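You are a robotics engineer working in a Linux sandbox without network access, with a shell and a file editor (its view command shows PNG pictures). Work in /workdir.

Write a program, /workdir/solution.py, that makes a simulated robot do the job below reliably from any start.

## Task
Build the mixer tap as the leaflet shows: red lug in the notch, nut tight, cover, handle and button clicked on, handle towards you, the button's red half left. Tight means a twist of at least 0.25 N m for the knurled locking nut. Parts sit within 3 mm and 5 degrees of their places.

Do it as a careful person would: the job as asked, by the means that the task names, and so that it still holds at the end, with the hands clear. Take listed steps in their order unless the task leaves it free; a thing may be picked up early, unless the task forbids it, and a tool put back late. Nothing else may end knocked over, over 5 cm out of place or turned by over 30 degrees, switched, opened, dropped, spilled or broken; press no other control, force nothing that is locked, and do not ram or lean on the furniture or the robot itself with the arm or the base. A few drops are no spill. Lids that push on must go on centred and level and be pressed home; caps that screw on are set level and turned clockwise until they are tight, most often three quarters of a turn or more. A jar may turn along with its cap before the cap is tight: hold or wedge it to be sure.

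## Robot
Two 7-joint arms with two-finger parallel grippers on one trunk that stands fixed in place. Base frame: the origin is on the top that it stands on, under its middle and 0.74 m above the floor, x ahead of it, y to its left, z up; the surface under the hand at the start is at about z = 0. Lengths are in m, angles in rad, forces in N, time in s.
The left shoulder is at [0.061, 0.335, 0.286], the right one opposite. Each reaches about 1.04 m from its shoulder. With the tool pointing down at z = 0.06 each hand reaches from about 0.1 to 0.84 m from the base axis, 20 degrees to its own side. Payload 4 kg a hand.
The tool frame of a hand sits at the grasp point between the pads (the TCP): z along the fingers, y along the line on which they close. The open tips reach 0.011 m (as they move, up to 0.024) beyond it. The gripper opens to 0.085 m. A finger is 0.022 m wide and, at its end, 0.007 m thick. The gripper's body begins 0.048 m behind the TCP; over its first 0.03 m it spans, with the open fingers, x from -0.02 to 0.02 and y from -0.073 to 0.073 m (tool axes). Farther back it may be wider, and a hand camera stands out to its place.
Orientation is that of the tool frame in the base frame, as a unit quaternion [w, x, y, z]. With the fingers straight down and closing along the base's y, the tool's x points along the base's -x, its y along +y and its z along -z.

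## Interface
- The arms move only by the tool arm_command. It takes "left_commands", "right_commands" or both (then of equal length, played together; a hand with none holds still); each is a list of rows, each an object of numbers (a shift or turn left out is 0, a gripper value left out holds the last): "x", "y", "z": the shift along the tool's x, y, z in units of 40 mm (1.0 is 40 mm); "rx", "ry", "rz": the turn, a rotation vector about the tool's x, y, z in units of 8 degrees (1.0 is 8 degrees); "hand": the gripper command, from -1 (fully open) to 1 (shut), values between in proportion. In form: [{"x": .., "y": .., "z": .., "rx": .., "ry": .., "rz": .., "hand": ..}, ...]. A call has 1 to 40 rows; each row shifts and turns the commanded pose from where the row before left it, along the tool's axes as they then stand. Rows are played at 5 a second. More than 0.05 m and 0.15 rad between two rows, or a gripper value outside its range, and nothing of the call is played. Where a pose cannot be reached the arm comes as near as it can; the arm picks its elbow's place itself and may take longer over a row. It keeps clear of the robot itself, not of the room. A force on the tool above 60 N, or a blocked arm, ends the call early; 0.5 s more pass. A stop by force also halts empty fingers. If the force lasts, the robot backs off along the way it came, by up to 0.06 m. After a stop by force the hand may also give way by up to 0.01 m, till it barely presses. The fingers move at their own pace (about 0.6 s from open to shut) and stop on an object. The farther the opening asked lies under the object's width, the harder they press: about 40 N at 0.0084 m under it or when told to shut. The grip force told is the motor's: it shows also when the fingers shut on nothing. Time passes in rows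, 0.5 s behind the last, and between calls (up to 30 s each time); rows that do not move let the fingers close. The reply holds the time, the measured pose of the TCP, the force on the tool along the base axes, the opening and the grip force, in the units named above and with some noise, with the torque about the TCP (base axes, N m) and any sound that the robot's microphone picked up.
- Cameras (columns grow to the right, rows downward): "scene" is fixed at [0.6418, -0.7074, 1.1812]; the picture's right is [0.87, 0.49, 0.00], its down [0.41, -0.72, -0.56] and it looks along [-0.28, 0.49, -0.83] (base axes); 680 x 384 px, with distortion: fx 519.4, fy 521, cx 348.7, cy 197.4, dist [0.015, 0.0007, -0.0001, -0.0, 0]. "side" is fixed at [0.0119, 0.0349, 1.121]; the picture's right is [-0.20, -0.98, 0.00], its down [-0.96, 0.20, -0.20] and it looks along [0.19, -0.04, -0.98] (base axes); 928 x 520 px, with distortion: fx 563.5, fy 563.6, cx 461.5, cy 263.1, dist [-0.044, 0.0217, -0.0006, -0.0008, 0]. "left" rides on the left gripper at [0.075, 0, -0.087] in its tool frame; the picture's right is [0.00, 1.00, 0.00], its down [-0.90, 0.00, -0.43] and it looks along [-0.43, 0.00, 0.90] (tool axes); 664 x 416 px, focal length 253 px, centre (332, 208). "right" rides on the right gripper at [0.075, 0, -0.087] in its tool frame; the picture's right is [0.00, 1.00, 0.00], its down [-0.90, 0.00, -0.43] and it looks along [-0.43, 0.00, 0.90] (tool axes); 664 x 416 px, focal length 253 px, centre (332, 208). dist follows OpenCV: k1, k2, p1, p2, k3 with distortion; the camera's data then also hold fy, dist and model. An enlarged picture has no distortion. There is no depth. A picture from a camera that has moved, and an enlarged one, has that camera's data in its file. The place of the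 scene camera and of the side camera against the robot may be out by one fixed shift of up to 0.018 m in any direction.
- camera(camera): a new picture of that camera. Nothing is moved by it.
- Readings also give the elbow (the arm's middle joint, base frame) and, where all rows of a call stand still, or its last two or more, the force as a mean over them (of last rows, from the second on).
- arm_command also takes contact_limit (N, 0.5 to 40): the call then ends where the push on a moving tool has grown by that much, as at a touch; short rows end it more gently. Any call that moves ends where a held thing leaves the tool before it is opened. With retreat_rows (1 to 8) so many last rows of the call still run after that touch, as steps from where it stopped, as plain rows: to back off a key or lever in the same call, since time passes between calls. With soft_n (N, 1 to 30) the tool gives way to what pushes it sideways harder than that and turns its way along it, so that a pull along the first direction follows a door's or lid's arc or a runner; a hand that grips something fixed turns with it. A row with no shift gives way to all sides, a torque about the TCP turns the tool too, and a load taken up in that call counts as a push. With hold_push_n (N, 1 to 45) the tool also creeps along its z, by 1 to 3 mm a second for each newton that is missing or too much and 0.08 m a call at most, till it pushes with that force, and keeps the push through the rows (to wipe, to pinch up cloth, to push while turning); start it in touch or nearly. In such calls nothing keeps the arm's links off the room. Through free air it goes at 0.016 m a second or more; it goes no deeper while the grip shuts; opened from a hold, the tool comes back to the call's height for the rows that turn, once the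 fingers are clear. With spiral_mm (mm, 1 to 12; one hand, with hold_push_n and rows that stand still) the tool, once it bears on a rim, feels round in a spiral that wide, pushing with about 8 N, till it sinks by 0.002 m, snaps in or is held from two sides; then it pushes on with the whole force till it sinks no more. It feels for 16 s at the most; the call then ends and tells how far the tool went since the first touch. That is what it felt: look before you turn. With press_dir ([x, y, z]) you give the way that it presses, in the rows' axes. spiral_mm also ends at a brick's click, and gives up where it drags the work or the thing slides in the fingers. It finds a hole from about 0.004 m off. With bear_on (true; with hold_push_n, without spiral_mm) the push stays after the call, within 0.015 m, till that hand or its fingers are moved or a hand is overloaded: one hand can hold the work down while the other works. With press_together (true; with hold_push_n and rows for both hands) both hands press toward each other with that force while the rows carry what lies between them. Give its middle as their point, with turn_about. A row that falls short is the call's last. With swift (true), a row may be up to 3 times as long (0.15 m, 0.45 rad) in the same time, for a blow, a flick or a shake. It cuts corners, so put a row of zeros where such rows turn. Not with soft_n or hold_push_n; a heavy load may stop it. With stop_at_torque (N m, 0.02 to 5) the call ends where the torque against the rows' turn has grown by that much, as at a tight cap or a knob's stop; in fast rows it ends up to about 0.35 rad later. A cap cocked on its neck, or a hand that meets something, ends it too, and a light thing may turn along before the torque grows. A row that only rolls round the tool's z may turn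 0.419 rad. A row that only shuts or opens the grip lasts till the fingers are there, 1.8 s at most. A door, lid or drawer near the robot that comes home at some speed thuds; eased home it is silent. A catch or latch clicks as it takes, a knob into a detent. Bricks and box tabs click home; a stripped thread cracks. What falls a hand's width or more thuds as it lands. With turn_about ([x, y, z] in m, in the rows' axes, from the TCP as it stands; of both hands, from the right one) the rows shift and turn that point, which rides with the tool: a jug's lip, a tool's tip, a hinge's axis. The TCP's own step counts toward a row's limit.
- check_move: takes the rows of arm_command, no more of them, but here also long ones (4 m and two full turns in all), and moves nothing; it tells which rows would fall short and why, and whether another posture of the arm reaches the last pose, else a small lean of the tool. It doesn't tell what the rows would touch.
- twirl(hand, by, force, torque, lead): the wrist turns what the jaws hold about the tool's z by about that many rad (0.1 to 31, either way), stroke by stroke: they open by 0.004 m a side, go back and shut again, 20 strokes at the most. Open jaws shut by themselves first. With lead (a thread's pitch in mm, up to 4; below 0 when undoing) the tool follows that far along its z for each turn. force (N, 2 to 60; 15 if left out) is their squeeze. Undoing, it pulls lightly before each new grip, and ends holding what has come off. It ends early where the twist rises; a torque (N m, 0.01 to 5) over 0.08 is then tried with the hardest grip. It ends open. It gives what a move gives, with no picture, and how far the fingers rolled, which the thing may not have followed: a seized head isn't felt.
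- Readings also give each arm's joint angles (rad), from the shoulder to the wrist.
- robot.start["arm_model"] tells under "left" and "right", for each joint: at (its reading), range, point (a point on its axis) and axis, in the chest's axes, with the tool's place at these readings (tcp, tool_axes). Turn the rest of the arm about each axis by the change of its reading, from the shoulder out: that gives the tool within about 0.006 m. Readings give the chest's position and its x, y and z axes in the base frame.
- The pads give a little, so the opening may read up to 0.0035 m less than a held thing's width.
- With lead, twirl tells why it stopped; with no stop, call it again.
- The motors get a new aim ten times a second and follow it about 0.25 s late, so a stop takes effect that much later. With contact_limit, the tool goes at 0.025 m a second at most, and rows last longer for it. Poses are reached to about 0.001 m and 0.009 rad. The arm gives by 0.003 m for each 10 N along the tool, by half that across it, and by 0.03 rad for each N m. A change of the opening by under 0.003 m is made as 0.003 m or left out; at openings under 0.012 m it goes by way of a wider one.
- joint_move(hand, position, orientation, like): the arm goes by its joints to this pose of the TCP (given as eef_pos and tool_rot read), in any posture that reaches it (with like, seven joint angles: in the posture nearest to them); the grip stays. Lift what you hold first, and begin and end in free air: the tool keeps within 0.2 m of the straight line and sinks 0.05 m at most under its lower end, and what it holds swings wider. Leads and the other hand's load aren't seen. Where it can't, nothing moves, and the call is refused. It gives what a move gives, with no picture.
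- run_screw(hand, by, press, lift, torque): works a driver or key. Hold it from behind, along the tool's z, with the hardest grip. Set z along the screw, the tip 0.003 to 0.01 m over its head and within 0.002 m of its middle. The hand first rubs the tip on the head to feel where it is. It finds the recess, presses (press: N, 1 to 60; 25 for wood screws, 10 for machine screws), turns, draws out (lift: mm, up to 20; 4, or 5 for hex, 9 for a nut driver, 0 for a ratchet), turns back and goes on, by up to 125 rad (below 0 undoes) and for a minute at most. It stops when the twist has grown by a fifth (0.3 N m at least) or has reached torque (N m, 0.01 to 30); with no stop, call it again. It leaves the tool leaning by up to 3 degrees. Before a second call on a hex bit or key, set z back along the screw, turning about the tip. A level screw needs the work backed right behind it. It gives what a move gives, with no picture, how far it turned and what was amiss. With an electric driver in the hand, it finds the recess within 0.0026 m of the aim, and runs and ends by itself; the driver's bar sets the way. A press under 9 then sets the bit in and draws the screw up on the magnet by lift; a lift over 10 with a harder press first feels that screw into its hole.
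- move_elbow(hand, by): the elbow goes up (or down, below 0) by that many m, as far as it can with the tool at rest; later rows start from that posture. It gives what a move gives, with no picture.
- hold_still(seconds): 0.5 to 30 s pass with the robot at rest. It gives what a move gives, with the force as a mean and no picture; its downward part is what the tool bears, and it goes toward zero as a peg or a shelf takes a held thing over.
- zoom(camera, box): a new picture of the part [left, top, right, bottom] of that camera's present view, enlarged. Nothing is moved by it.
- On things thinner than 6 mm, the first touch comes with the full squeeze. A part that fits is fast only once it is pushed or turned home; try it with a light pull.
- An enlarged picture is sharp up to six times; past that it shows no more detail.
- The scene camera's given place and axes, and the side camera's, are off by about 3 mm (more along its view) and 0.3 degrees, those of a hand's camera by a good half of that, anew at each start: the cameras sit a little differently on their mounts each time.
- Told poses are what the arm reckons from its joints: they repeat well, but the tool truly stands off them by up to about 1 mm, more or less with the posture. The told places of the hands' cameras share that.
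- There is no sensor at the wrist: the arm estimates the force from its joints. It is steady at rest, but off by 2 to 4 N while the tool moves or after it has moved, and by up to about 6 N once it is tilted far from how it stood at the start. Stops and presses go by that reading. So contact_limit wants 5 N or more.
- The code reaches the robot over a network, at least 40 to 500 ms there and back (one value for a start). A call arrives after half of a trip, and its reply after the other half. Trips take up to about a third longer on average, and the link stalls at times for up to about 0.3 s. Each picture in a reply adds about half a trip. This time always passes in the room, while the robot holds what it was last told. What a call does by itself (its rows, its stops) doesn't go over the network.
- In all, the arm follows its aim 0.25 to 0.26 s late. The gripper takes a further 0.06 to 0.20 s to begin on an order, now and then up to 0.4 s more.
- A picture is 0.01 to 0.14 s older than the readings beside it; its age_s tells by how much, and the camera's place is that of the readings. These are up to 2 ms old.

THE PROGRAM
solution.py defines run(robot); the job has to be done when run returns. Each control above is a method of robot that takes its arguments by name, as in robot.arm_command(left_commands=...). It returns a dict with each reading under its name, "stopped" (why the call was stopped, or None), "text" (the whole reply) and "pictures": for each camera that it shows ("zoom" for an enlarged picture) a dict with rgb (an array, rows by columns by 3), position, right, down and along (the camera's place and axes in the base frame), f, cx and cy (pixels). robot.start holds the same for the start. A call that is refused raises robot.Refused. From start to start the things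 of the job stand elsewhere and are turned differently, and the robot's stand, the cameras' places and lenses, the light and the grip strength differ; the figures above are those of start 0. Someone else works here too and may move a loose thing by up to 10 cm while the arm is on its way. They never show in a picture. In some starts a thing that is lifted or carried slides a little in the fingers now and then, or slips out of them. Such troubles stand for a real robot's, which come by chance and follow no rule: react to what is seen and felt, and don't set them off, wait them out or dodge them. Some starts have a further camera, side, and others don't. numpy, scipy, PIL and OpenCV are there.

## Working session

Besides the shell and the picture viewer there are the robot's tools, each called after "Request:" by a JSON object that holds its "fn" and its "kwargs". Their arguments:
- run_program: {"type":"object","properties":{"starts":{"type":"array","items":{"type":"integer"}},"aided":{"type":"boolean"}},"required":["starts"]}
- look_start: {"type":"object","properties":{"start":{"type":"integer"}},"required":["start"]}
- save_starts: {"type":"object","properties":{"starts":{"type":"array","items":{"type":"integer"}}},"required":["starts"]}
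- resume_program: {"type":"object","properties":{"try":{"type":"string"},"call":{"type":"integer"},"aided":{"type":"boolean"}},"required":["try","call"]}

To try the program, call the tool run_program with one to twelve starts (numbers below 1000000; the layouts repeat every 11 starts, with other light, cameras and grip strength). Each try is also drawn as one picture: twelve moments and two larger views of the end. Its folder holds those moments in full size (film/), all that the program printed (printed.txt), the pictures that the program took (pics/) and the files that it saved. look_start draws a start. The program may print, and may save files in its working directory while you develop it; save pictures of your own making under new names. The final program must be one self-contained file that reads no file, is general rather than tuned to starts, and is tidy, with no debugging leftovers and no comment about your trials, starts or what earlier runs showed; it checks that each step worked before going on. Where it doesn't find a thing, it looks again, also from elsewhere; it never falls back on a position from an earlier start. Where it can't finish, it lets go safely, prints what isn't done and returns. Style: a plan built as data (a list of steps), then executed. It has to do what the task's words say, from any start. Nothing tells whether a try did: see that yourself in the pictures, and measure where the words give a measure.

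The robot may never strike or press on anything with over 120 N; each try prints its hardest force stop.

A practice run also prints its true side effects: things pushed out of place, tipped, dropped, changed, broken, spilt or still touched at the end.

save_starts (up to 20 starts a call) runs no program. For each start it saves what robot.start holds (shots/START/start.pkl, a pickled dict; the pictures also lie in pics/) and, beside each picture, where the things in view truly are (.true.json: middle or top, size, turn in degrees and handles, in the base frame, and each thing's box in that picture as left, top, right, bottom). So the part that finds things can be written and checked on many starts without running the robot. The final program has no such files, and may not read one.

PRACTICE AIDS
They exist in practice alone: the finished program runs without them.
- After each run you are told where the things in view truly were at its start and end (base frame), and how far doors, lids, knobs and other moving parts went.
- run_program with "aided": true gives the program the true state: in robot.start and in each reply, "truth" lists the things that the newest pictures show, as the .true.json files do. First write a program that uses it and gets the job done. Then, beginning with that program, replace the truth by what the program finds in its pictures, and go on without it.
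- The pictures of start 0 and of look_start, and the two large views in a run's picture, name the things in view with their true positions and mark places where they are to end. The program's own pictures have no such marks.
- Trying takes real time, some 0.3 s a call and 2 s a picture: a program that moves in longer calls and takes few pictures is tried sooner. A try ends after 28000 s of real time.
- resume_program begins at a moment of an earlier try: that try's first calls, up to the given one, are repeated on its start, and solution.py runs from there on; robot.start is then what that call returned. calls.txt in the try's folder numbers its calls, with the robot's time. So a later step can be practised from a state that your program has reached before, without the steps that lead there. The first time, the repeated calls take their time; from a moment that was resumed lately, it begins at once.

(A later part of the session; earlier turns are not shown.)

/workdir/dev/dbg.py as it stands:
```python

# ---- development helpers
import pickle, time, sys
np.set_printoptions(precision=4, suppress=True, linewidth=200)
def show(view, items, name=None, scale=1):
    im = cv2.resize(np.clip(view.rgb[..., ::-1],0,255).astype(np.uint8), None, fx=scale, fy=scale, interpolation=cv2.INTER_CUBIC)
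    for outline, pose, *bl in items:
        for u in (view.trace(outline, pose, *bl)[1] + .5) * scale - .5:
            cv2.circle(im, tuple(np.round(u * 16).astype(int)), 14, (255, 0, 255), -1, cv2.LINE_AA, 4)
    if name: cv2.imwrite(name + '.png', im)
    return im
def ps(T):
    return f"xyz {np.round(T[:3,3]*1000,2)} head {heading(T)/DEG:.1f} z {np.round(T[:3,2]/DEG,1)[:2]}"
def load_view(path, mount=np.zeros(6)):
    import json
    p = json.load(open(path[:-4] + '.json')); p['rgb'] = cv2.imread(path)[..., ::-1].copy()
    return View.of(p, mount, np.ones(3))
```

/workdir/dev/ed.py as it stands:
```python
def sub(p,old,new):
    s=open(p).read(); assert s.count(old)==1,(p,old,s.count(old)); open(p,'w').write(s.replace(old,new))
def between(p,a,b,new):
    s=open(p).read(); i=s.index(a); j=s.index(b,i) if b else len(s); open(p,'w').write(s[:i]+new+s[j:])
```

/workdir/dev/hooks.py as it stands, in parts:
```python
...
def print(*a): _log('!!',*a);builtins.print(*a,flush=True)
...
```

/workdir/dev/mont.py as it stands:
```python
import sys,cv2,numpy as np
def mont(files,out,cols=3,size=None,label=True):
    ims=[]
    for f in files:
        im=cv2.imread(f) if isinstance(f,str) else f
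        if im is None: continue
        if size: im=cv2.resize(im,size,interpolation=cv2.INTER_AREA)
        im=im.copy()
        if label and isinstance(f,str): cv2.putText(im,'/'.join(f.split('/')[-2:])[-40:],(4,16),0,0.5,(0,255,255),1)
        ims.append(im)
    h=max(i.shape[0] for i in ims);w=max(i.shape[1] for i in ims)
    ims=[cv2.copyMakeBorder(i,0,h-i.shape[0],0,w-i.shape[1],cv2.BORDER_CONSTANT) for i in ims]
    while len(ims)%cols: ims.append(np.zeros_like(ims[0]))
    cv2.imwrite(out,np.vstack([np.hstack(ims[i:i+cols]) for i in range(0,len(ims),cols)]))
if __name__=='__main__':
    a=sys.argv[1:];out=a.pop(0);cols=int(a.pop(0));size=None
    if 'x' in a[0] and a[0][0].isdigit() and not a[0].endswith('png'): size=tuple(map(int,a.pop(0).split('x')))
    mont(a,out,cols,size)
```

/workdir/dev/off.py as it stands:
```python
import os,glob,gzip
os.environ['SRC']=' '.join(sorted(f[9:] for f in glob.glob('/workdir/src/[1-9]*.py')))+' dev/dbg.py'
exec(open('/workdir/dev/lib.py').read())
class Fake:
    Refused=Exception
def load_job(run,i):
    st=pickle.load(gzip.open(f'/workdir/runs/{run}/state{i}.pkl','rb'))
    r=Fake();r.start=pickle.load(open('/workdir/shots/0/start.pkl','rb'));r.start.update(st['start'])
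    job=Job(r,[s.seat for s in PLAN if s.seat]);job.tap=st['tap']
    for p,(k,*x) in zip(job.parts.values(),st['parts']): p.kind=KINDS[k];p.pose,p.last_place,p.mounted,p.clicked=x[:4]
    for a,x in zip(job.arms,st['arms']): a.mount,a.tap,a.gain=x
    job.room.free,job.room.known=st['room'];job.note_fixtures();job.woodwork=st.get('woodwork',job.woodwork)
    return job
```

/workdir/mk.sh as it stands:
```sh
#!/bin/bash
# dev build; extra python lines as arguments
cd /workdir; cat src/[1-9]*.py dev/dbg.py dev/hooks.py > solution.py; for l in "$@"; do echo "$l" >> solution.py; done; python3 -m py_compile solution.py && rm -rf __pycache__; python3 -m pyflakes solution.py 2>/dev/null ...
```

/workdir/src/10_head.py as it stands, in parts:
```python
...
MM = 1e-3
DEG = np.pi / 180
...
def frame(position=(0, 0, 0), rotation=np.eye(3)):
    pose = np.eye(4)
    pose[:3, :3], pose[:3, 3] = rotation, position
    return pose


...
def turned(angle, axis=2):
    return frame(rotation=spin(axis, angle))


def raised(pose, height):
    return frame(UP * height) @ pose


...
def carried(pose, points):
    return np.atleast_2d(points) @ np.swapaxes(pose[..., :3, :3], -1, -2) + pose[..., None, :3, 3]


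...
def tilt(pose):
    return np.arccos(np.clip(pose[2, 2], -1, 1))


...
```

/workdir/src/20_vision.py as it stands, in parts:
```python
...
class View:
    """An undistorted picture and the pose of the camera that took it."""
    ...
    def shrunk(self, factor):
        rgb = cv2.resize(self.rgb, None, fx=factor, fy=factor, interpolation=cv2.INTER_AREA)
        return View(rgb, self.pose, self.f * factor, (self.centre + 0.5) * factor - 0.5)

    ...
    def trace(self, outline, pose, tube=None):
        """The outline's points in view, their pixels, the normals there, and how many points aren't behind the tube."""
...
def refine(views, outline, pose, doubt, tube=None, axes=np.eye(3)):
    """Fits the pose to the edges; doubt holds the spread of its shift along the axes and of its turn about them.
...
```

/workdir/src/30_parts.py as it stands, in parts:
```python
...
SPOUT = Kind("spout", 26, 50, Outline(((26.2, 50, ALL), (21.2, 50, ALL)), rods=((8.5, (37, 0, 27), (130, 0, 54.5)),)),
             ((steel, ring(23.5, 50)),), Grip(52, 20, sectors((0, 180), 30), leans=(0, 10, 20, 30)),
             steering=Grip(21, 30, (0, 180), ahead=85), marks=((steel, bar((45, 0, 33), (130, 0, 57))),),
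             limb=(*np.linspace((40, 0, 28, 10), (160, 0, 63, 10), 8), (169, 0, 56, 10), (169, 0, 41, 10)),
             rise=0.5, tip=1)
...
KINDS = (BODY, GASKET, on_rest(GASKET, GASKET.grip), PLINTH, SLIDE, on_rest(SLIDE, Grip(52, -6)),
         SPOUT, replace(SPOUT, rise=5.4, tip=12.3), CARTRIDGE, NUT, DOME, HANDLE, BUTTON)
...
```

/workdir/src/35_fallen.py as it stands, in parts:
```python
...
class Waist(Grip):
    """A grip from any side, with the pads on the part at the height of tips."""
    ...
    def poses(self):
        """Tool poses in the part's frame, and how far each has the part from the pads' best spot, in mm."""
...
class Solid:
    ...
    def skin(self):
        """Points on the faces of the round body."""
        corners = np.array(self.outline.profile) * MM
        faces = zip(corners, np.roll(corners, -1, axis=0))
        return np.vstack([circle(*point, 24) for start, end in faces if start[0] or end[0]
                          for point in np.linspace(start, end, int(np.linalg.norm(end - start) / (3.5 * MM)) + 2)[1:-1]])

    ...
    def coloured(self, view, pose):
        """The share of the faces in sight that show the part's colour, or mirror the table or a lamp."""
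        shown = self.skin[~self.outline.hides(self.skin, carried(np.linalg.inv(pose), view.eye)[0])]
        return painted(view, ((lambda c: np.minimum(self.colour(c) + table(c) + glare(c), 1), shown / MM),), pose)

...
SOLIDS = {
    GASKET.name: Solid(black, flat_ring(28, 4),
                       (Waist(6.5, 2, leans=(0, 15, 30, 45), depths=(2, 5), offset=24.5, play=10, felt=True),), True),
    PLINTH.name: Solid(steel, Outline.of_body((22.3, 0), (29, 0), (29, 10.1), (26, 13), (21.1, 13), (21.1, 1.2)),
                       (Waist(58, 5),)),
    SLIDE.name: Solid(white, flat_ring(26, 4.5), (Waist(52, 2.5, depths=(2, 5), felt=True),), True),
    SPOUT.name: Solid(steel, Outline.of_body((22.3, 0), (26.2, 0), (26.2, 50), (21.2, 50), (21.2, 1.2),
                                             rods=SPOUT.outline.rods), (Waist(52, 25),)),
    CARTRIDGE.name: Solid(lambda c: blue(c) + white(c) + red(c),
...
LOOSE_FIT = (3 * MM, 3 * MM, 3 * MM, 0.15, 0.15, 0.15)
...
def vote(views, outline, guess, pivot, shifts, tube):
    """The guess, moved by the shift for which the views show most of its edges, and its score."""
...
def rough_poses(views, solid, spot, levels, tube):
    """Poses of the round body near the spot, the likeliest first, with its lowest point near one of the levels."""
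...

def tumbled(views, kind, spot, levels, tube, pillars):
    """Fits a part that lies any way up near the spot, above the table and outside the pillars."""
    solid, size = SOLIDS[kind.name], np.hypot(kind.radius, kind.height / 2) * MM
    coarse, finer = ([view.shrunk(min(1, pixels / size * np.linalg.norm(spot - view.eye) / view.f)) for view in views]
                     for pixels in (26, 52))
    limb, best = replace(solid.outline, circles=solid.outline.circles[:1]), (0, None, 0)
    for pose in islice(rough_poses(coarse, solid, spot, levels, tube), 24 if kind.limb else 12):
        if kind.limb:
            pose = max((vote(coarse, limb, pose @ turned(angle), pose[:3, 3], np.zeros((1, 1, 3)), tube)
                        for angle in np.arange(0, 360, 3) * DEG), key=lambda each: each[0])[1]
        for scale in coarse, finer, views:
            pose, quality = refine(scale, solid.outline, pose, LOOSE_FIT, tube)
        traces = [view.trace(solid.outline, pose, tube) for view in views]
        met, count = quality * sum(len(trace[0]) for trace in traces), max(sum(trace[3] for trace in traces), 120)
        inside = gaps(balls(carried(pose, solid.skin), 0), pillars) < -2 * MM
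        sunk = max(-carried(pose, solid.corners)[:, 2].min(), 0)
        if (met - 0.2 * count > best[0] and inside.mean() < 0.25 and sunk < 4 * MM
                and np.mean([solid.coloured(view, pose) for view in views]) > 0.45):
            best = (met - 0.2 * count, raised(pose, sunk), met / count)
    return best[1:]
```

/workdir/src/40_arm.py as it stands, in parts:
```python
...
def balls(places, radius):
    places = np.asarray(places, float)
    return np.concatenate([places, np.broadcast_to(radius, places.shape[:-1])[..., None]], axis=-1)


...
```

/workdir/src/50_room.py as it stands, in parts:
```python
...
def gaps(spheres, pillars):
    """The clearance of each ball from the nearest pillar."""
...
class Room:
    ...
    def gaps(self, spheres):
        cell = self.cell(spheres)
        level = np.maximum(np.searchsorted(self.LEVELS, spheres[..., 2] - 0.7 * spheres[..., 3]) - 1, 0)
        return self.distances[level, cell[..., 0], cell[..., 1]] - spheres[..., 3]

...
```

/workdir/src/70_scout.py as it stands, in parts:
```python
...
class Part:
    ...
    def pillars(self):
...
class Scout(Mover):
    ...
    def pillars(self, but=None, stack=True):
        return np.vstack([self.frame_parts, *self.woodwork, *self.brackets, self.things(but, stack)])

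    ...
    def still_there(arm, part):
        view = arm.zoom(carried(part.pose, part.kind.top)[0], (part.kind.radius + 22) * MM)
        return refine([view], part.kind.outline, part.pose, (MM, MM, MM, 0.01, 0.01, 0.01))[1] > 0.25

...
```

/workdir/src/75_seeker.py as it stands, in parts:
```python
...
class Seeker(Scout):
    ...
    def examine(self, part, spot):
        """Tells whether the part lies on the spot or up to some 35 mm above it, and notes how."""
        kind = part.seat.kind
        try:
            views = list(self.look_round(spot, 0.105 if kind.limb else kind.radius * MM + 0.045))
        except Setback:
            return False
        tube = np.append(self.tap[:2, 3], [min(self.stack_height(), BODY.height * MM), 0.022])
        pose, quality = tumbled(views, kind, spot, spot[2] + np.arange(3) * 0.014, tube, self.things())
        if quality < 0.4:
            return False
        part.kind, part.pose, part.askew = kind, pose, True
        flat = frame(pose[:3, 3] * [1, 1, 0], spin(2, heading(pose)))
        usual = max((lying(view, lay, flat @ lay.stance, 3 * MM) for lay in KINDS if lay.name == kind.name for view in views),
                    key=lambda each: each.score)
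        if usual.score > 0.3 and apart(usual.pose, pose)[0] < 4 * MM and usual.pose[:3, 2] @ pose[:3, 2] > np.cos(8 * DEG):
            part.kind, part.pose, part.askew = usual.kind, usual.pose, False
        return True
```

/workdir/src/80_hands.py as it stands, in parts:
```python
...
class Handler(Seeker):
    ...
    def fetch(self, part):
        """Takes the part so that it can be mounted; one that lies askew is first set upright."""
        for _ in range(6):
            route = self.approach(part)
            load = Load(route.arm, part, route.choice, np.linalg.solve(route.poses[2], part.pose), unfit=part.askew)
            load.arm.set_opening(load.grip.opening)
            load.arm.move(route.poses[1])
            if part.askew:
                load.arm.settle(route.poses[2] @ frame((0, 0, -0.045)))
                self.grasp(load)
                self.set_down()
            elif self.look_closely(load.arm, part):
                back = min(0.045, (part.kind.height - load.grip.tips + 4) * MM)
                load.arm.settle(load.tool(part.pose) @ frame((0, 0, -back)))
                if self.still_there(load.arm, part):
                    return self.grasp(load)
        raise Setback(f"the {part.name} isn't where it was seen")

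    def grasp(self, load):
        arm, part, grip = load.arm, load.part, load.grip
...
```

```bash
cd /workdir && python3 - <<'E'
import sys;sys.path.insert(0,'dev')
from ed import *
s=open('src/35_fallen.py').read()
i=s.index('def tumbled(')
s=s[:i]+'''def tumbled(views, kind, spot, levels, tube, pillars):
    """Fits a part that lies any way up near the spot, above the table and outside the pillars."""
    solid, size = SOLIDS[kind.name], np.hypot(kind.radius, kind.height / 2) * MM
    coarse, finer = ([view.shrunk(min(1, pixels / size * np.linalg.norm(spot - view.eye) / view.f)) for view in views]
                     for pixels in (26, 52))
    limb, middle = replace(solid.outline, circles=solid.outline.circles[:1]), solid.skin.mean(0)

    def rated(guess):
        """The fit's merit, its pose, and the share of its edges that are seen."""
        fit, quality = refine(views, solid.outline, guess, LOOSE_FIT, tube)
        traces = [view.trace(solid.outline, fit, tube) for view in views]
        met, count = quality * sum(len(trace[0]) for trace in traces), max(sum(trace[3] for trace in traces), 120)
        inside = gaps(balls(carried(fit, solid.skin), 0), pillars) < -2 * MM
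        sunk = max(-carried(fit, solid.corners)[:, 2].min(), 0)
        if inside.mean() > 0.25 or sunk > 4 * MM or np.mean([solid.coloured(view, fit) for view in views]) < 0.45:
            met = 0
        return met - 0.2 * count, raised(fit, sunk), met / count

    fits = []
    for pose in islice(rough_poses(coarse, solid, spot, levels, tube), 24 if kind.limb else 12):
        if kind.limb:
            pose = max((vote(coarse, limb, pose @ turned(angle), pose[:3, 3], np.zeros((1, 1, 3)), tube)
                        for angle in np.arange(0, 360, 3) * DEG), key=lambda each: each[0])[1]
        for scale in coarse, finer:
            pose = refine(scale, solid.outline, pose, LOOSE_FIT, tube)[0]
        fits.append(rated(pose))
    for _ in range(2):
        pose = max(fits, key=lambda fit: fit[0])[1]
        fits += [rated(pose @ frame(middle) @ turned(angle * DEG, axis) @ frame(-middle))
                 for axis in range(3) for angle in (-4, 4)]
    return max(fits, key=lambda fit: fit[0])[1:]


'''
s=s.replace("rods=SPOUT.outline.rods), (Waist(52, 25),)),","rods=SPOUT.outline.rods), (Waist(52, 25), Waist(52, 42))),")
open('src/35_fallen.py','w').write(s)
sub('src/75_seeker.py',"""        if quality < 0.4:
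            return False
""","""        if quality < (0.4 if kind.limb else 0.48) or self.room.gaps(balls(carried(pose, kind.top / 2), 0))[0] <= 0:
            return False
""")
sub('src/80_hands.py',"""                if self.still_there(load.arm, part):
                    return self.grasp(load)
""","""                if self.still_there(load.arm, part):
                    return self.grasp(load)
            elif part.pose is None:
                self.failures.append(route.poses[2])
""")
E
cat > dev/g3.py <<'E'
exec(open('/workdir/dev/off.py').read())
for f in sys.argv[1:]:
    d=pickle.load(open(f,'rb'))
    k=KINDS[d['args'][0]];vs=[View(r.astype(np.float32),*x) for r,*x in d['views']];t0=time.time()
    P,q=tumbled(vs,k,*d['args'][1:])
    print(f[5:-4],round(d['q'],2),'->',round(q,2),np.round(P[:3,3]*1000),round(tilt(P)/DEG),f"{time.time()-t0:.1f}s")
E
python3 dev/g3.py runs/056_start2/f08[456]*.pkl runs/056_start10/f06[39]*.pkl
```

```text
056_start2/f084_tumbled_nut 0.29 -> 0.65 [ 13. 151.   0.] 1 26.6s
056_start2/f085_tumbled_nut 0.37 -> 0.69 [ 13. 151.   0.] 0 24.5s
056_start2/f086_tumbled_nut 0.33 -> 0.72 [ 13. 151.   0.] 0 18.5s
056_start10/f063_tumbled_spout 0.38 -> 0.48 [ 37. 227.  26.] 89 34.8s
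056_start10/f069_tumbled_spout 0.31 -> 0.4 [ 39. 231.  27.] 88 39.2s
```

```bash
cd /workdir && ./mk.sh && cp -r src src_bak_ctx7
```

```text
(no output)
```

Request:
{"fn": "run_program", "kwargs": {"starts": [58,59,60,61,62,63,64,65,66]}}

```text
start 58: the program ran to its end; ended at 724 s after 408 calls; force stops 0; side effects: none; picture: runs/057_start58/film.png
truly, at the start (base frame, m): base gasket middle [0.139, 0.23, 0.016], turned -74.0 degrees; plinth ring middle [0.397, 0.176, 0.007], turned -11.0 degrees; slide ring middle [0.163, 0.148, 0.016], turned -74.0 degrees; swivel spout middle [0.17, -0.101, 0.036], turned 37.0 degrees; slide ring middle [0.187, 0.065, 0.016], turned -74.0 degrees; valve cartridge middle [0.366, -0.124, 0.036], turned 90.0 degrees; knurled locking nut middle [0.433, 0.277, 0.008], turned 148.0 degrees; dome cover middle [0.415, -0.37, 0.012], turned -163.0 degrees; tap handle middle [0.293, -0.286, 0.017], turned -90.0 degrees; hot and cold button middle [0.393, -0.281, 0.006], turned 3.0 degrees; mixer tap leaflet middle [0.572, -0.181, 0.133], turned -91.0 degrees; tap carton middle [0.63, 0.37, 0.035], turned -86.0 degrees; ring rest middle [0.163, 0.148, 0.007], turned -74.0 degrees
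truly, at the end (base frame, m): base gasket middle [0.256, -0.1, 0.032], turned -63.0 degrees; plinth ring middle [0.254, -0.1, 0.041], turned -69.0 degrees; slide ring middle [0.255, -0.1, 0.049], turned -58.0 degrees; swivel spout middle [0.177, -0.1, 0.086], turned -90.0 degrees; slide ring middle [0.255, -0.1, 0.105], turned -133.0 degrees; valve cartridge middle [0.254, -0.1, 0.116], turned -90.0 degrees; knurled locking nut middle [0.255, -0.1, 0.115], turned 124.0 degrees; dome cover middle [0.255, -0.1, 0.12], turned -162.0 degrees; tap handle middle [0.221, -0.1, 0.153], turned -89.0 degrees; hot and cold button middle [0.256, -0.1, 0.164], turned -90.0 degrees; mixer tap leaflet middle [0.572, -0.181, 0.133], turned -91.0 degrees; ring rest middle [0.167, 0.152, 0.007], turned -73.0 degrees; prop block middle [0.225, -0.423, 0.017], turned -90.0 degrees
handle clicked on, towards the robot: the part slipped out of the fingers
The tap is built.

start 59: the program ran to its end; ended at 902 s after 465 calls; force stops 0; side effects: none; picture: runs/057_start59/film.png
truly, at the start (base frame, m): base gasket middle [0.201, 0.278, 0.016], turned -93.0 degrees; plinth ring middle [-0.029, 0.094, 0.007], turned -91.0 degrees; slide ring middle [0.195, 0.192, 0.016], turned -93.0 degrees; swivel spout middle [0.263, -0.058, 0.037], turned -156.0 degrees; slide ring middle [0.19, 0.106, 0.016], turned -93.0 degrees; valve cartridge middle [0.248, 0.391, 0.036], turned 154.0 degrees; knurled locking nut middle [0.403, 0.224, 0.008], turned 101.0 degrees; dome cover middle [0.354, -0.421, 0.012], turned 2.0 degrees; tap handle middle [0.21, -0.241, 0.017], turned 87.0 degrees; hot and cold button middle [0.285, -0.325, 0.006], turned -10.0 degrees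; mixer tap leaflet middle [0.51, -0.047, 0.133], turned -86.0 degrees; tap carton middle [0.58, 0.42, 0.035], turned -86.0 degrees; ring rest middle [0.195, 0.192, 0.007], turned -93.0 degrees
truly, at the end (base frame, m): base gasket middle [0.204, -0.05, 0.032], turned 10.0 degrees; plinth ring middle [0.205, -0.05, 0.041], turned -137.0 degrees; slide ring middle [0.205, -0.05, 0.049], turned -151.0 degrees; swivel spout middle [0.127, -0.049, 0.086], turned -91.0 degrees; slide ring middle [0.204, -0.049, 0.105], turned -148.0 degrees; valve cartridge middle [0.204, -0.05, 0.116], turned -90.0 degrees; knurled locking nut middle [0.205, -0.05, 0.115], turned 47.0 degrees; dome cover middle [0.205, -0.05, 0.12], turned 91.0 degrees; tap handle middle [0.171, -0.05, 0.153], turned -90.0 degrees; hot and cold button middle [0.206, -0.05, 0.164], turned -90.0 degrees; mixer tap leaflet middle [0.51, -0.047, 0.133], turned -86.0 degrees; ring rest middle [0.196, 0.191, 0.007], turned -93.0 degrees; prop block middle [0.175, -0.373, 0.017], turned -90.0 degrees
gasket on the body: the part slipped out of the fingers
The tap is built.

start 60: the program ran to its end; ended at 644 s after 381 calls; force stops 0; side effects: none; picture: runs/057_start60/film.png
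truly, at the start (base frame, m): base gasket middle [0.225, 0.331, 0.016], turned -90.0 degrees; plinth ring middle [0.122, 0.163, 0.007], turned -150.0 degrees; slide ring middle [0.225, 0.245, 0.016], turned -90.0 degrees; swivel spout middle [0.088, -0.219, 0.025], turned -104.0 degrees; slide ring middle [0.225, 0.159, 0.016], turned -90.0 degrees; valve cartridge middle [0.473, 0.393, 0.036], turned 137.0 degrees; knurled locking nut middle [0.322, 0.16, 0.008], turned -77.0 degrees; dome cover middle [0.316, -0.38, 0.012], turned -51.0 degrees; tap handle middle [0.37, -0.1, 0.017], turned -78.0 degrees; hot and cold button middle [0.351, -0.183, 0.006], turned -51.0 degrees; mixer tap leaflet middle [0.564, 0.075, 0.133], turned -86.0 degrees; ring rest middle [0.225, 0.245, 0.007], turned -90.0 degrees; tap carton middle [0.63, 0.47, 0.035], turned -86.0 degrees
truly, at the end (base frame, m): base gasket middle [0.255, 0.001, 0.032], turned -62.0 degrees; plinth ring middle [0.255, 0.0, 0.041], turned -144.0 degrees; slide ring middle [0.256, 0.0, 0.049], turned -74.0 degrees; swivel spout middle [0.177, 0.0, 0.086], turned -90.0 degrees; slide ring middle [0.254, 0.001, 0.105], turned 153.0 degrees; valve cartridge middle [0.253, 0.001, 0.116], turned -90.0 degrees; knurled locking nut middle [0.255, 0.0, 0.115], turned -68.0 degrees; dome cover middle [0.255, 0.0, 0.12], turned 114.0 degrees; tap handle middle [0.22, 0.0, 0.153], turned -90.0 degrees; hot and cold button middle [0.254, 0.001, 0.164], turned -90.0 degrees; mixer tap leaflet middle [0.564, 0.075, 0.133], turned -86.0 degrees; ring rest middle [0.224, 0.245, 0.007], turned -89.0 degrees; prop block middle [0.225, -0.323, 0.017], turned -90.0 degrees
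The tap is built.

start 61: the program ran to its end; ended at 717 s after 377 calls; force stops 0; side effects: none; picture: runs/057_start61/film.png
truly, at the start (base frame, m): base gasket middle [0.169, 0.175, 0.016], turned -112.0 degrees; plinth ring middle [0.399, -0.036, 0.007], turned 57.0 degrees; slide ring middle [0.137, 0.095, 0.016], turned -112.0 degrees; swivel spout middle [0.177, -0.188, 0.036], turned 171.0 degrees; slide ring middle [0.105, 0.015, 0.016], turned -112.0 degrees; valve cartridge middle [0.025, 0.22, 0.036], turned 59.0 degrees; knurled locking nut middle [0.364, 0.297, 0.008], turned -145.0 degrees; dome cover middle [0.434, -0.34, 0.012], turned 90.0 degrees; tap handle middle [0.317, -0.245, 0.017], turned 87.0 degrees; hot and cold button middle [0.366, -0.141, 0.006], turned 46.0 degrees; mixer tap leaflet middle [0.588, 0.048, 0.133], turned -87.0 degrees; tap carton middle [0.63, 0.42, 0.035], turned -86.0 degrees
truly, at the end (base frame, m): base gasket middle [0.256, -0.05, 0.032], turned 162.0 degrees; plinth ring middle [0.254, -0.05, 0.041], turned 41.0 degrees; slide ring middle [0.255, -0.05, 0.049], turned -119.0 degrees; swivel spout middle [0.177, -0.05, 0.087], turned -89.0 degrees; slide ring middle [0.254, -0.05, 0.104], turned -178.0 degrees; valve cartridge middle [0.254, -0.05, 0.116], turned -90.0 degrees; knurled locking nut middle [0.255, -0.05, 0.115], turned -165.0 degrees; dome cover middle [0.255, -0.05, 0.12], turned 121.0 degrees; tap handle middle [0.221, -0.05, 0.153], turned -90.0 degrees; hot and cold button middle [0.256, -0.05, 0.164], turned -89.0 degrees; ring rest middle [0.137, 0.095, 0.007], turned -113.0 degrees; mixer tap leaflet middle [0.588, 0.048, 0.133], turned -87.0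 degrees; prop block middle [0.225, -0.373, 0.017], turned -90.0 degrees
gasket on the body: the gasket isn't clear to see in the fingers
The tap is built.

start 62: the program ran to its end; ended at 648 s after 368 calls; force stops 0; side effects: none; picture: runs/057_start62/film.png
truly, at the start (base frame, m): base gasket middle [0.404, 0.308, 0.016], turned -118.0 degrees; plinth ring middle [0.132, 0.243, 0.007], turned 76.0 degrees; slide ring middle [0.364, 0.232, 0.016], turned -118.0 degrees; swivel spout middle [-0.072, 0.119, 0.025], turned -33.0 degrees; slide ring middle [0.324, 0.156, 0.016], turned -118.0 degrees; valve cartridge middle [0.446, 0.14, 0.036], turned 169.0 degrees; knurled locking nut middle [0.329, 0.354, 0.008], turned -90.0 degrees; dome cover middle [0.071, -0.191, 0.012], turned -142.0 degrees; tap handle middle [0.238, -0.029, 0.017], turned 165.0 degrees; hot and cold button middle [0.098, -0.09, 0.006], turned 118.0 degrees; mixer tap leaflet middle [0.424, -0.089, 0.133], turned -136.0 degrees; ring rest middle [0.364, 0.232, 0.007], turned -118.0 degrees
truly, at the end (base frame, m): base gasket middle [0.18, 0.102, 0.032], turned 152.0 degrees; plinth ring middle [0.18, 0.103, 0.041], turned 46.0 degrees; slide ring middle [0.18, 0.102, 0.049], turned -74.0 degrees; swivel spout middle [0.125, 0.157, 0.086], turned -135.0 degrees; slide ring middle [0.18, 0.103, 0.105], turned -89.0 degrees; valve cartridge middle [0.179, 0.103, 0.116], turned -134.0 degrees; knurled locking nut middle [0.18, 0.102, 0.115], turned -150.0 degrees; dome cover middle [0.18, 0.102, 0.12], turned -7.0 degrees; tap handle middle [0.156, 0.126, 0.153], turned -134.0 degrees; hot and cold button middle [0.18, 0.102, 0.164], turned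 -135.0 degrees; ring rest middle [0.367, 0.232, 0.007], turned -119.0 degrees; mixer tap leaflet middle [0.424, -0.089, 0.133], turned -136.0 degrees; hose carton middle [0.12, -0.502, 0.025], turned -140.0 degrees; prop block middle [-0.069, -0.105, 0.017], turned -135.0 degrees
The tap is built.

start 63: the program ran to its end; ended at 718 s after 356 calls; force stops 0; side effects: none; picture: runs/057_start63/film.png
truly, at the start (base frame, m): base gasket middle [0.214, 0.234, 0.016], turned -91.0 degrees; plinth ring middle [0.412, 0.079, 0.007], turned 0.0 degrees; slide ring middle [0.213, 0.148, 0.016], turned -91.0 degrees; swivel spout middle [0.082, -0.157, 0.025], turned -178.0 degrees; slide ring middle [0.212, 0.062, 0.016], turned -91.0 degrees; valve cartridge middle [0.294, 0.062, 0.036], turned 72.0 degrees; knurled locking nut middle [0.147, -0.017, 0.008], turned 103.0 degrees; dome cover middle [0.278, -0.322, 0.012], turned -118.0 degrees; tap handle middle [0.344, -0.195, 0.017], turned -155.0 degrees; hot and cold button middle [0.417, -0.357, 0.006], turned -107.0 degrees; mixer tap leaflet middle [0.588, -0.048, 0.133], turned -82.0 degrees; ring rest middle [0.213, 0.148, 0.007], turned -91.0 degrees
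truly, at the end (base frame, m): base gasket middle [0.255, -0.1, 0.032], turned -57.0 degrees; plinth ring middle [0.255, -0.1, 0.041], turned -60.0 degrees; slide ring middle [0.254, -0.1, 0.105], turned -148.0 degrees; swivel spout middle [0.177, -0.102, 0.086], turned -89.0 degrees; slide ring middle [0.255, -0.1, 0.049], turned -118.0 degrees; valve cartridge middle [0.253, -0.099, 0.116], turned -90.0 degrees; knurled locking nut middle [0.255, -0.1, 0.115], turned 53.0 degrees; dome cover middle [0.255, -0.1, 0.12], turned -148.0 degrees; tap handle middle [0.22, -0.099, 0.153], turned -90.0 degrees; hot and cold button middle [0.254, -0.099, 0.164], turned -91.0 degrees; ring rest middle [0.216, 0.149, 0.007], turned -89.0 degrees; mixer tap leaflet middle [0.588, -0.048, 0.133], turned -82.0 degrees; prop block middle [0.225, -0.423, 0.017], turned -90.0 degrees
cartridge in, its red lug in the notch: the cartridge sits 1 mm high and 12 degrees round
The tap is built.

start 64: the program ran to its end; ended at 800 s after 446 calls; force stops 0; side effects: none; picture: runs/057_start64/film.png
truly, at the start (base frame, m): base gasket middle [0.17, 0.272, 0.016], turned -77.0 degrees; plinth ring middle [0.115, -0.091, 0.007], turned -124.0 degrees; slide ring middle [0.189, 0.188, 0.016], turned -77.0 degrees; swivel spout middle [0.222, -0.285, 0.025], turned 15.0 degrees; slide ring middle [0.208, 0.104, 0.016], turned -77.0 degrees; valve cartridge middle [0.107, 0.022, 0.036], turned -150.0 degrees; knurled locking nut middle [0.317, 0.183, 0.008], turned 71.0 degrees; dome cover middle [0.411, -0.333, 0.012], turned -119.0 degrees; tap handle middle [0.312, -0.291, 0.017], turned 2.0 degrees; hot and cold button middle [0.367, -0.241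, 0.006], turned -15.0 degrees; mixer tap leaflet middle [0.503, -0.03, 0.133], turned -87.0 degrees; tap carton middle [0.63, 0.37, 0.035], turned -86.0 degrees; ring rest middle [0.189, 0.188, 0.007], turned -77.0 degrees
truly, at the end (base frame, m): base gasket middle [0.255, -0.1, 0.032], turned -41.0 degrees; plinth ring middle [0.255, -0.1, 0.041], turned -136.0 degrees; slide ring middle [0.255, -0.1, 0.105], turned -149.0 degrees; swivel spout middle [0.177, -0.1, 0.086], turned -90.0 degrees; slide ring middle [0.256, -0.1, 0.05], turned -134.0 degrees; valve cartridge middle [0.253, -0.1, 0.116], turned -90.0 degrees; knurled locking nut middle [0.255, -0.1, 0.115], turned -7.0 degrees; dome cover middle [0.255, -0.1, 0.12], turned -104.0 degrees; tap handle middle [0.221, -0.101, 0.153], turned -88.0 degrees; hot and cold button middle [0.255, -0.1, 0.164], turned -90.0 degrees; mixer tap leaflet middle [0.503, -0.03, 0.133], turned -87.0 degrees; ring rest middle [0.189, 0.187, 0.007], turned -77.0 degrees; prop block middle [0.225, -0.423, 0.017], turned -90.0 degrees
spout on: the spout isn't clear to see in the fingers
spout on: the spout isn't clear to see in the fingers
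cartridge in, its red lug in the notch: the cartridge isn't in the fingers
The tap is built.

start 65: the program ran to its end; ended at 767 s after 387 calls; force stops 0; side effects: none; picture: runs/057_start65/film.png
truly, at the start (base frame, m): base gasket middle [0.255, 0.562, 0.016], turned -59.0 degrees; plinth ring middle [0.407, 0.288, 0.007], turned 74.0 degrees; slide ring middle [0.3, 0.489, 0.016], turned -59.0 degrees; swivel spout middle [0.195, 0.16, 0.036], turned 25.0 degrees; slide ring middle [0.345, 0.416, 0.016], turned -59.0 degrees; valve cartridge middle [0.074, 0.448, 0.036], turned -72.0 degrees; knurled locking nut middle [0.051, 0.224, 0.008], turned 114.0 degrees; dome cover middle [0.289, 0.01, 0.012], turned 171.0 degrees; tap handle middle [0.391, 0.168, 0.017], turned 129.0 degrees; hot and cold button middle [0.419, 0.073, 0.006], turned -150.0 degrees; mixer tap leaflet middle [0.566, 0.233, 0.133], turned -91.0 degrees; prop block middle [0.225, -0.123, 0.017], turned -90.0 degrees; ring rest middle [0.3, 0.489, 0.007], turned -59.0 degrees
truly, at the end (base frame, m): base gasket middle [0.254, 0.2, 0.032], turned 145.0 degrees; plinth ring middle [0.254, 0.2, 0.041], turned 89.0 degrees; slide ring middle [0.255, 0.2, 0.105], turned 151.0 degrees; swivel spout middle [0.177, 0.2, 0.086], turned -90.0 degrees; slide ring middle [0.255, 0.2, 0.049], turned -43.0 degrees; valve cartridge middle [0.254, 0.2, 0.116], turned -91.0 degrees; knurled locking nut middle [0.255, 0.2, 0.115], turned -9.0 degrees; dome cover middle [0.255, 0.2, 0.12], turned -129.0 degrees; tap handle middle [0.221, 0.2, 0.153], turned -89.0 degrees; hot and cold button middle [0.256, 0.2, 0.164], turned -90.0 degrees; mixer tap leaflet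 middle [0.566, 0.233, 0.133], turned -91.0 degrees; ring rest middle [0.301, 0.491, 0.007], turned -60.0 degrees; prop block middle [0.225, -0.123, 0.017], turned -90.0 degrees
The tap is built.

start 66: the program ran to its end; ended at 694 s after 401 calls; force stops 0; side effects: none; picture: runs/057_start66/film.png
truly, at the start (base frame, m): base gasket middle [0.3, 0.277, 0.016], turned -103.0 degrees; plinth ring middle [0.454, 0.182, 0.007], turned -124.0 degrees; slide ring middle [0.281, 0.193, 0.016], turned -103.0 degrees; swivel spout middle [0.135, -0.094, 0.025], turned 175.0 degrees; slide ring middle [0.262, 0.109, 0.016], turned -103.0 degrees; valve cartridge middle [0.385, -0.094, 0.036], turned 128.0 degrees; knurled locking nut middle [0.179, 0.221, 0.008], turned -7.0 degrees; dome cover middle [0.334, -0.371, 0.012], turned 140.0 degrees; tap handle middle [0.205, -0.274, 0.017], turned 72.0 degrees; hot and cold button middle [0.342, -0.294, 0.006], turned -140.0 degrees; tap carton middle [0.63, 0.37, 0.035], turned -86.0 degrees; mixer tap leaflet middle [0.596, -0.152, 0.133], turned -97.0 degrees; ring rest middle [0.281, 0.193, 0.007], turned -103.0 degrees
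truly, at the end (base frame, m): base gasket middle [0.255, -0.1, 0.032], turned -53.0 degrees; plinth ring middle [0.255, -0.1, 0.041], turned -119.0 degrees; slide ring middle [0.255, -0.1, 0.049], turned -76.0 degrees; swivel spout middle [0.177, -0.099, 0.086], turned -91.0 degrees; slide ring middle [0.255, -0.101, 0.105], turned 171.0 degrees; valve cartridge middle [0.253, -0.1, 0.116], turned -91.0 degrees; knurled locking nut middle [0.255, -0.1, 0.115], turned -34.0 degrees; dome cover middle [0.255, -0.1, 0.12], turned 155.0 degrees; tap handle middle [0.22, -0.1, 0.153], turned -91.0 degrees; hot and cold button middle [0.255, -0.1, 0.164], turned -90.0 degrees; prop block middle [0.225, -0.423, 0.017], turned -90.0 degrees; mixer tap leaflet middle [0.596, -0.152, 0.133], turned -97.0 degrees; ring rest middle [0.278, 0.193, 0.007], turned -101.0 degrees
spout on: the spout isn't clear to see in the fingers
spout on: the spout isn't clear to see in the fingers
The tap is built.
```

```bash
cd /workdir; for x in "61 2 3" "63 8 9" "64 6 7" "66 6 7"; do set -- $x; echo "## $1"; grep -v "^   #" runs/057_start$1/log.txt | sed -n "/=== $2 /,/=== $3 /p" | cut -c1-150; done
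```

```text
## 61
=== 2 gasket on the body (call 69, t 108, real 150)
  take right cost 2.09 yaw -126 lean 24 swivel -0.00
    f011_lying_gasket q 0.00 xyz [179.24 183.52  -0.04] head -111.0 z [ 0. -0.] | d [13.4  8.8 -0. ] 0.0deg
    f012_lying_gasket q 0.79 xyz [168.43 174.45  13.7 ] head 69.0 z [0. 0.] | d [ 2.6 -0.3 -0.3] 180.0deg
    f013_still_gasket q 0.62 d [ 0.2  0.5 -0. ]
  carried, tcp z 0.202 yaw 165 lean 24
    f014_gripped_gasket q 0.33 xyz [252.   -49.21 134.03] head 178.6 z [2.4 4. ] | d [-2.7  0.7 -0.5] 5.4deg
!! gasket on the body: the gasket isn't clear to see in the fingers
  carried, tcp z 0.162 yaw 165 lean 24
    f015_gripped_gasket q 0.36 xyz [251.55 -49.37 133.58] head 178.4 z [4.5 3.6] | d [-3.3  0.5 -0.7] 6.4deg
    f016_gripped_gasket q 0.60 xyz [253.09 -49.92 125.26] head 179.0 z [-2.5  3.6] | d [-2.1  0.4  2.4] 4.3deg
    f017_gripped_gasket q 0.57 xyz [254.9  -49.82 123.31] head -179.4 z [-0.2 -0.5] | d [ 0.2 -0.4  0.4] 0.2deg
  lower to 115.0 -> 117.8
    f018_seated_gasket q 0.83 xyz [254.9  -50.04  29.7 ] head -179.9 z [0.1 0.1] | d [ 0.7 -0.  -0.4] 0.3deg
  inspect gasket -0.4 mm 0.0 deg
=== 3 plinth ring on the gasket (call 106, t 164, real 186)
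## 63
=== 8 cartridge in, its red lug in the notch (call 187, t 315, real 239)
  take right cost 0.26 yaw 75 lean 0 swivel -0.00
    f036_lying_cartridge q 0.56 xyz [293.18  62.32   0.69] head -17.2 z [ 0. -0.] | d [3.  2.3 0.7] 1.8deg
    f037_still_cartridge q 0.83 d [-0.2  0.  -0. ]
  carried, tcp z 0.216 yaw -90 lean 0
    f038_gripped_cartridge q 0.71 xyz [ 255.79 -101.    134.37] head -179.5 z [0.1 0.3] | d [ 1.  -0.8 -0.1] 0.4deg
  lower to 106.0 -> 105.6
  lower to 77.0 -> 80.4
    f039_seated_cartridge q 0.81 xyz [ 254.89 -100.73   80.22] head -175.8 z [0.  0.7] | d [-0.5 -0.4  0. ] 4.2deg
  inspect cartridge 0.0 mm 4.1 deg
  take right cost 0.06 yaw -30 lean 0 swivel -0.00
    f040_seated_cartridge q 0.74 xyz [ 255.67 -100.51   81.03] head -168.2 z [-0.4  0.2] | d [ 0.3 -0.2  0.8] 11.8deg
  inspect cartridge 0.8 mm 11.8 deg
!! cartridge in, its red lug in the notch: the cartridge sits 1 mm high and 12 degrees round
    f041_seated_cartridge q 0.77 xyz [ 255.81 -100.53   80.75] head -177.5 z [-0.6  0.4] | d [ 0.4 -0.2  0.5] 2.5deg
  inspect cartridge 0.5 mm 2.4 deg
=== 9 nut tight (call 221, t 367, real 256)
## 64
=== 6 spout on (call 148, t 220, real 208)
  take left cost 1.32 yaw 119 lean 4 swivel -0.45
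    f026_lying_spout q 0.55 xyz [ 205.98 -209.54    2.25] head -76.2 z [ 0.4 -4.9] | d [ 3.5 -6.3  1.5] 3.4deg
    f027_lying_spout q 0.92 xyz [ 203.77 -203.86    5.41] head -75.2 z [  2.9 -12.3] | d [ 1.3 -0.5 -0.3] 0.7deg
    f028_still_spout q 0.90 d [ 0.1 -0.4 -0.4]
  carried, tcp z 0.178 yaw 15 lean 10
    f029_gripped_spout q 0.14 xyz [257.69 -92.19 126.96] head 179.6 z [-0.8 -0.1] | d [-0.2  6.8 -9.2] 0.7deg
!! spout on: the spout isn't clear to see in the fingers
  carried, tcp z 0.178 yaw 15 lean 10
    f030_gripped_spout q 0.16 xyz [257.84 -91.1  125.21] head 179.6 z [-3.2 -0.7] | d [ -0.8   7.  -10.1] 3.2deg
!! spout on: the spout isn't clear to see in the fingers
  set down at tilt 0 from 0
  carried, tcp z 0.147 yaw 60 lean 10
  take left cost 0.28 yaw 30 lean 0 swivel 0.00
    f031_lying_spout q 0.33 xyz [ 106.23 -126.78    0.43] head -134.9 z [-0.4 -0.6] | d [-2.4  1.4  0.4] 0.8deg
    f032_lying_spout q 0.85 xyz [ 113.53 -120.96    5.36] head -136.7 z [-9.3 -8.4] | d [4.9 7.1 0.5] 2.2deg
  take left cost 0.31 yaw 28 lean 13 swivel 0.00
    f033_lying_spout q 0.61 xyz [ 108.37 -126.73    1.16] head -136.4 z [-3.4 -1.3] | d [-5.2 -5.8  0.7] 2.3deg
    f034_lying_spout q 0.81 xyz [ 113.99 -121.02    5.39] head -136.7 z [-9.8 -8.2] | d [ 0.5 -0.1  0. ] 0.5deg
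    f035_still_spout q 0.87 d [-0.7  0.  -0.5]
  carried, tcp z 0.176 yaw -15 lean 0
    f036_gripped_spout q 0.65 xyz [256.53 -98.62 134.22] head -179.9 z [0.4 0. ] | d [-1.2  1.  -0.3] 0.6deg
  lower to 109.0 -> 108.0
  lower to 49.5 -> 50.7
    f037_seated_spout q 0.70 xyz [256.74 -99.06  53.09] head -176.7 z [-0.4 -0.1] | d [-0.5  0.3  1.4] 3.4deg
  inspect spout 1.4 mm 3.4 deg
  take left cost 0.46 yaw 3 lean 0 swivel 0.00
    f038_seated_spout q 0.66 xyz [256.28 -98.89  51.94] head 179.4 z [-0.1 -0.4] | d [-1.   0.5  0.3] 0.7deg
  inspect spout 0.3 mm -0.5 deg
=== 7 upper slide ring on (call 223, t 339, real 252)
## 66
=== 6 spout on (call 144, t 211, real 212)
  take left cost 0.39 yaw -80 lean 12 swivel 0.00
    f026_lying_spout q 0.53 xyz [ 127.96 -167.09    0.73] head 84.3 z [-0.1  1.9] | d [ 1.4 10.   0.2] 1.1deg
    f027_lying_spout q 0.72 xyz [ 127.05 -176.53    5.43] head 85.3 z [ 1.2 12.5] | d [0.6 0.6 0. ] 0.7deg
    f028_still_spout q 0.92 d [-0.2  0.1 -0.7]
  carried, tcp z 0.176 yaw 15 lean 0
    f029_gripped_spout q 0.16 xyz [ 258.48 -101.28  130.19] head 179.8 z [-1.9 -0.5] | d [ 3.8 -2.2 -4.3] 1.7deg
!! spout on: the spout isn't clear to see in the fingers
  carried, tcp z 0.176 yaw 15 lean 0
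    f030_gripped_spout q 0.18 xyz [ 263.78 -102.16  138.28] head 179.8 z [-0.8 -0.2] | d [ 9.1 -3.1  3.8] 0.6deg
!! spout on: the spout isn't clear to see in the fingers
  set down at tilt 0 from 0
  carried, tcp z 0.128 yaw 15 lean 0
  take left cost 0.20 yaw -0 lean 0 swivel 0.00
    f031_lying_spout q 0.34 xyz [371.48  54.07   0.63] head 179.8 z [-1.2  0.5] | d [-3.2  3.1  0.6] 1.3deg
    f032_lying_spout q 0.78 xyz [379.83  54.55   5.06] head 179.9 z [-12.1  -0.1] | d [5.1 3.6 0.2] 0.9deg
  take left cost 0.15 yaw -15 lean 12 swivel 0.00
    f033_lying_spout q 0.45 xyz [371.37  55.     0.44] head -178.1 z [-2.   0.1] | d [-8.5  0.4  0.3] 2.3deg
    f034_lying_spout q 0.75 xyz [380.46  53.58   5.29] head -179.9 z [-12.4   1.2] | d [ 0.6 -1.   0.2] 1.4deg
    f035_still_spout q 0.85 d [-0.4  0.5 -0.4]
  carried, tcp z 0.176 yaw -15 lean 0
    f036_gripped_spout q 0.60 xyz [252.77 -97.79 133.16] head 180.0 z [ 0.4 -0.2] | d [-1.1  1.7 -0.8] 0.3deg
    f037_gripped_spout q 0.61 xyz [254.03 -98.25 122.96] head 180.0 z [-0.2 -0.3] | d [-0.6  0.7 -0.1] 0.2deg
  lower to 109.0 -> 108.5
  lower to 49.5 -> 50.7
    f038_seated_spout q 0.70 xyz [253.84 -99.47  53.62] head -176.9 z [-0.5 -0. ] | d [-0.5 -0.1  2.3] 3.1deg
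  inspect spout 2.3 mm 3.1 deg
  take left cost 0.47 yaw 3 lean 0 swivel 0.00
    f039_seated_spout q 0.65 xyz [253.28 -98.85  51.5 ] head -178.9 z [-0.3  0.1] | d [-1.1  0.5  0.2] 1.2deg
  inspect spout 0.2 mm 1.1 deg
=== 7 upper slide ring on (call 217, t 314, real 252)
```

```bash
cd /workdir && python3 dev/mont.py my/m.png 2 runs/057_start61/f014*.jpg runs/057_start63/f039*.jpg runs/057_start63/f040*.jpg runs/057_start64/f029*.jpg runs/057_start66/f029*.jpg runs/057_start66/f036*.jpg
```

```text
(no output)
```

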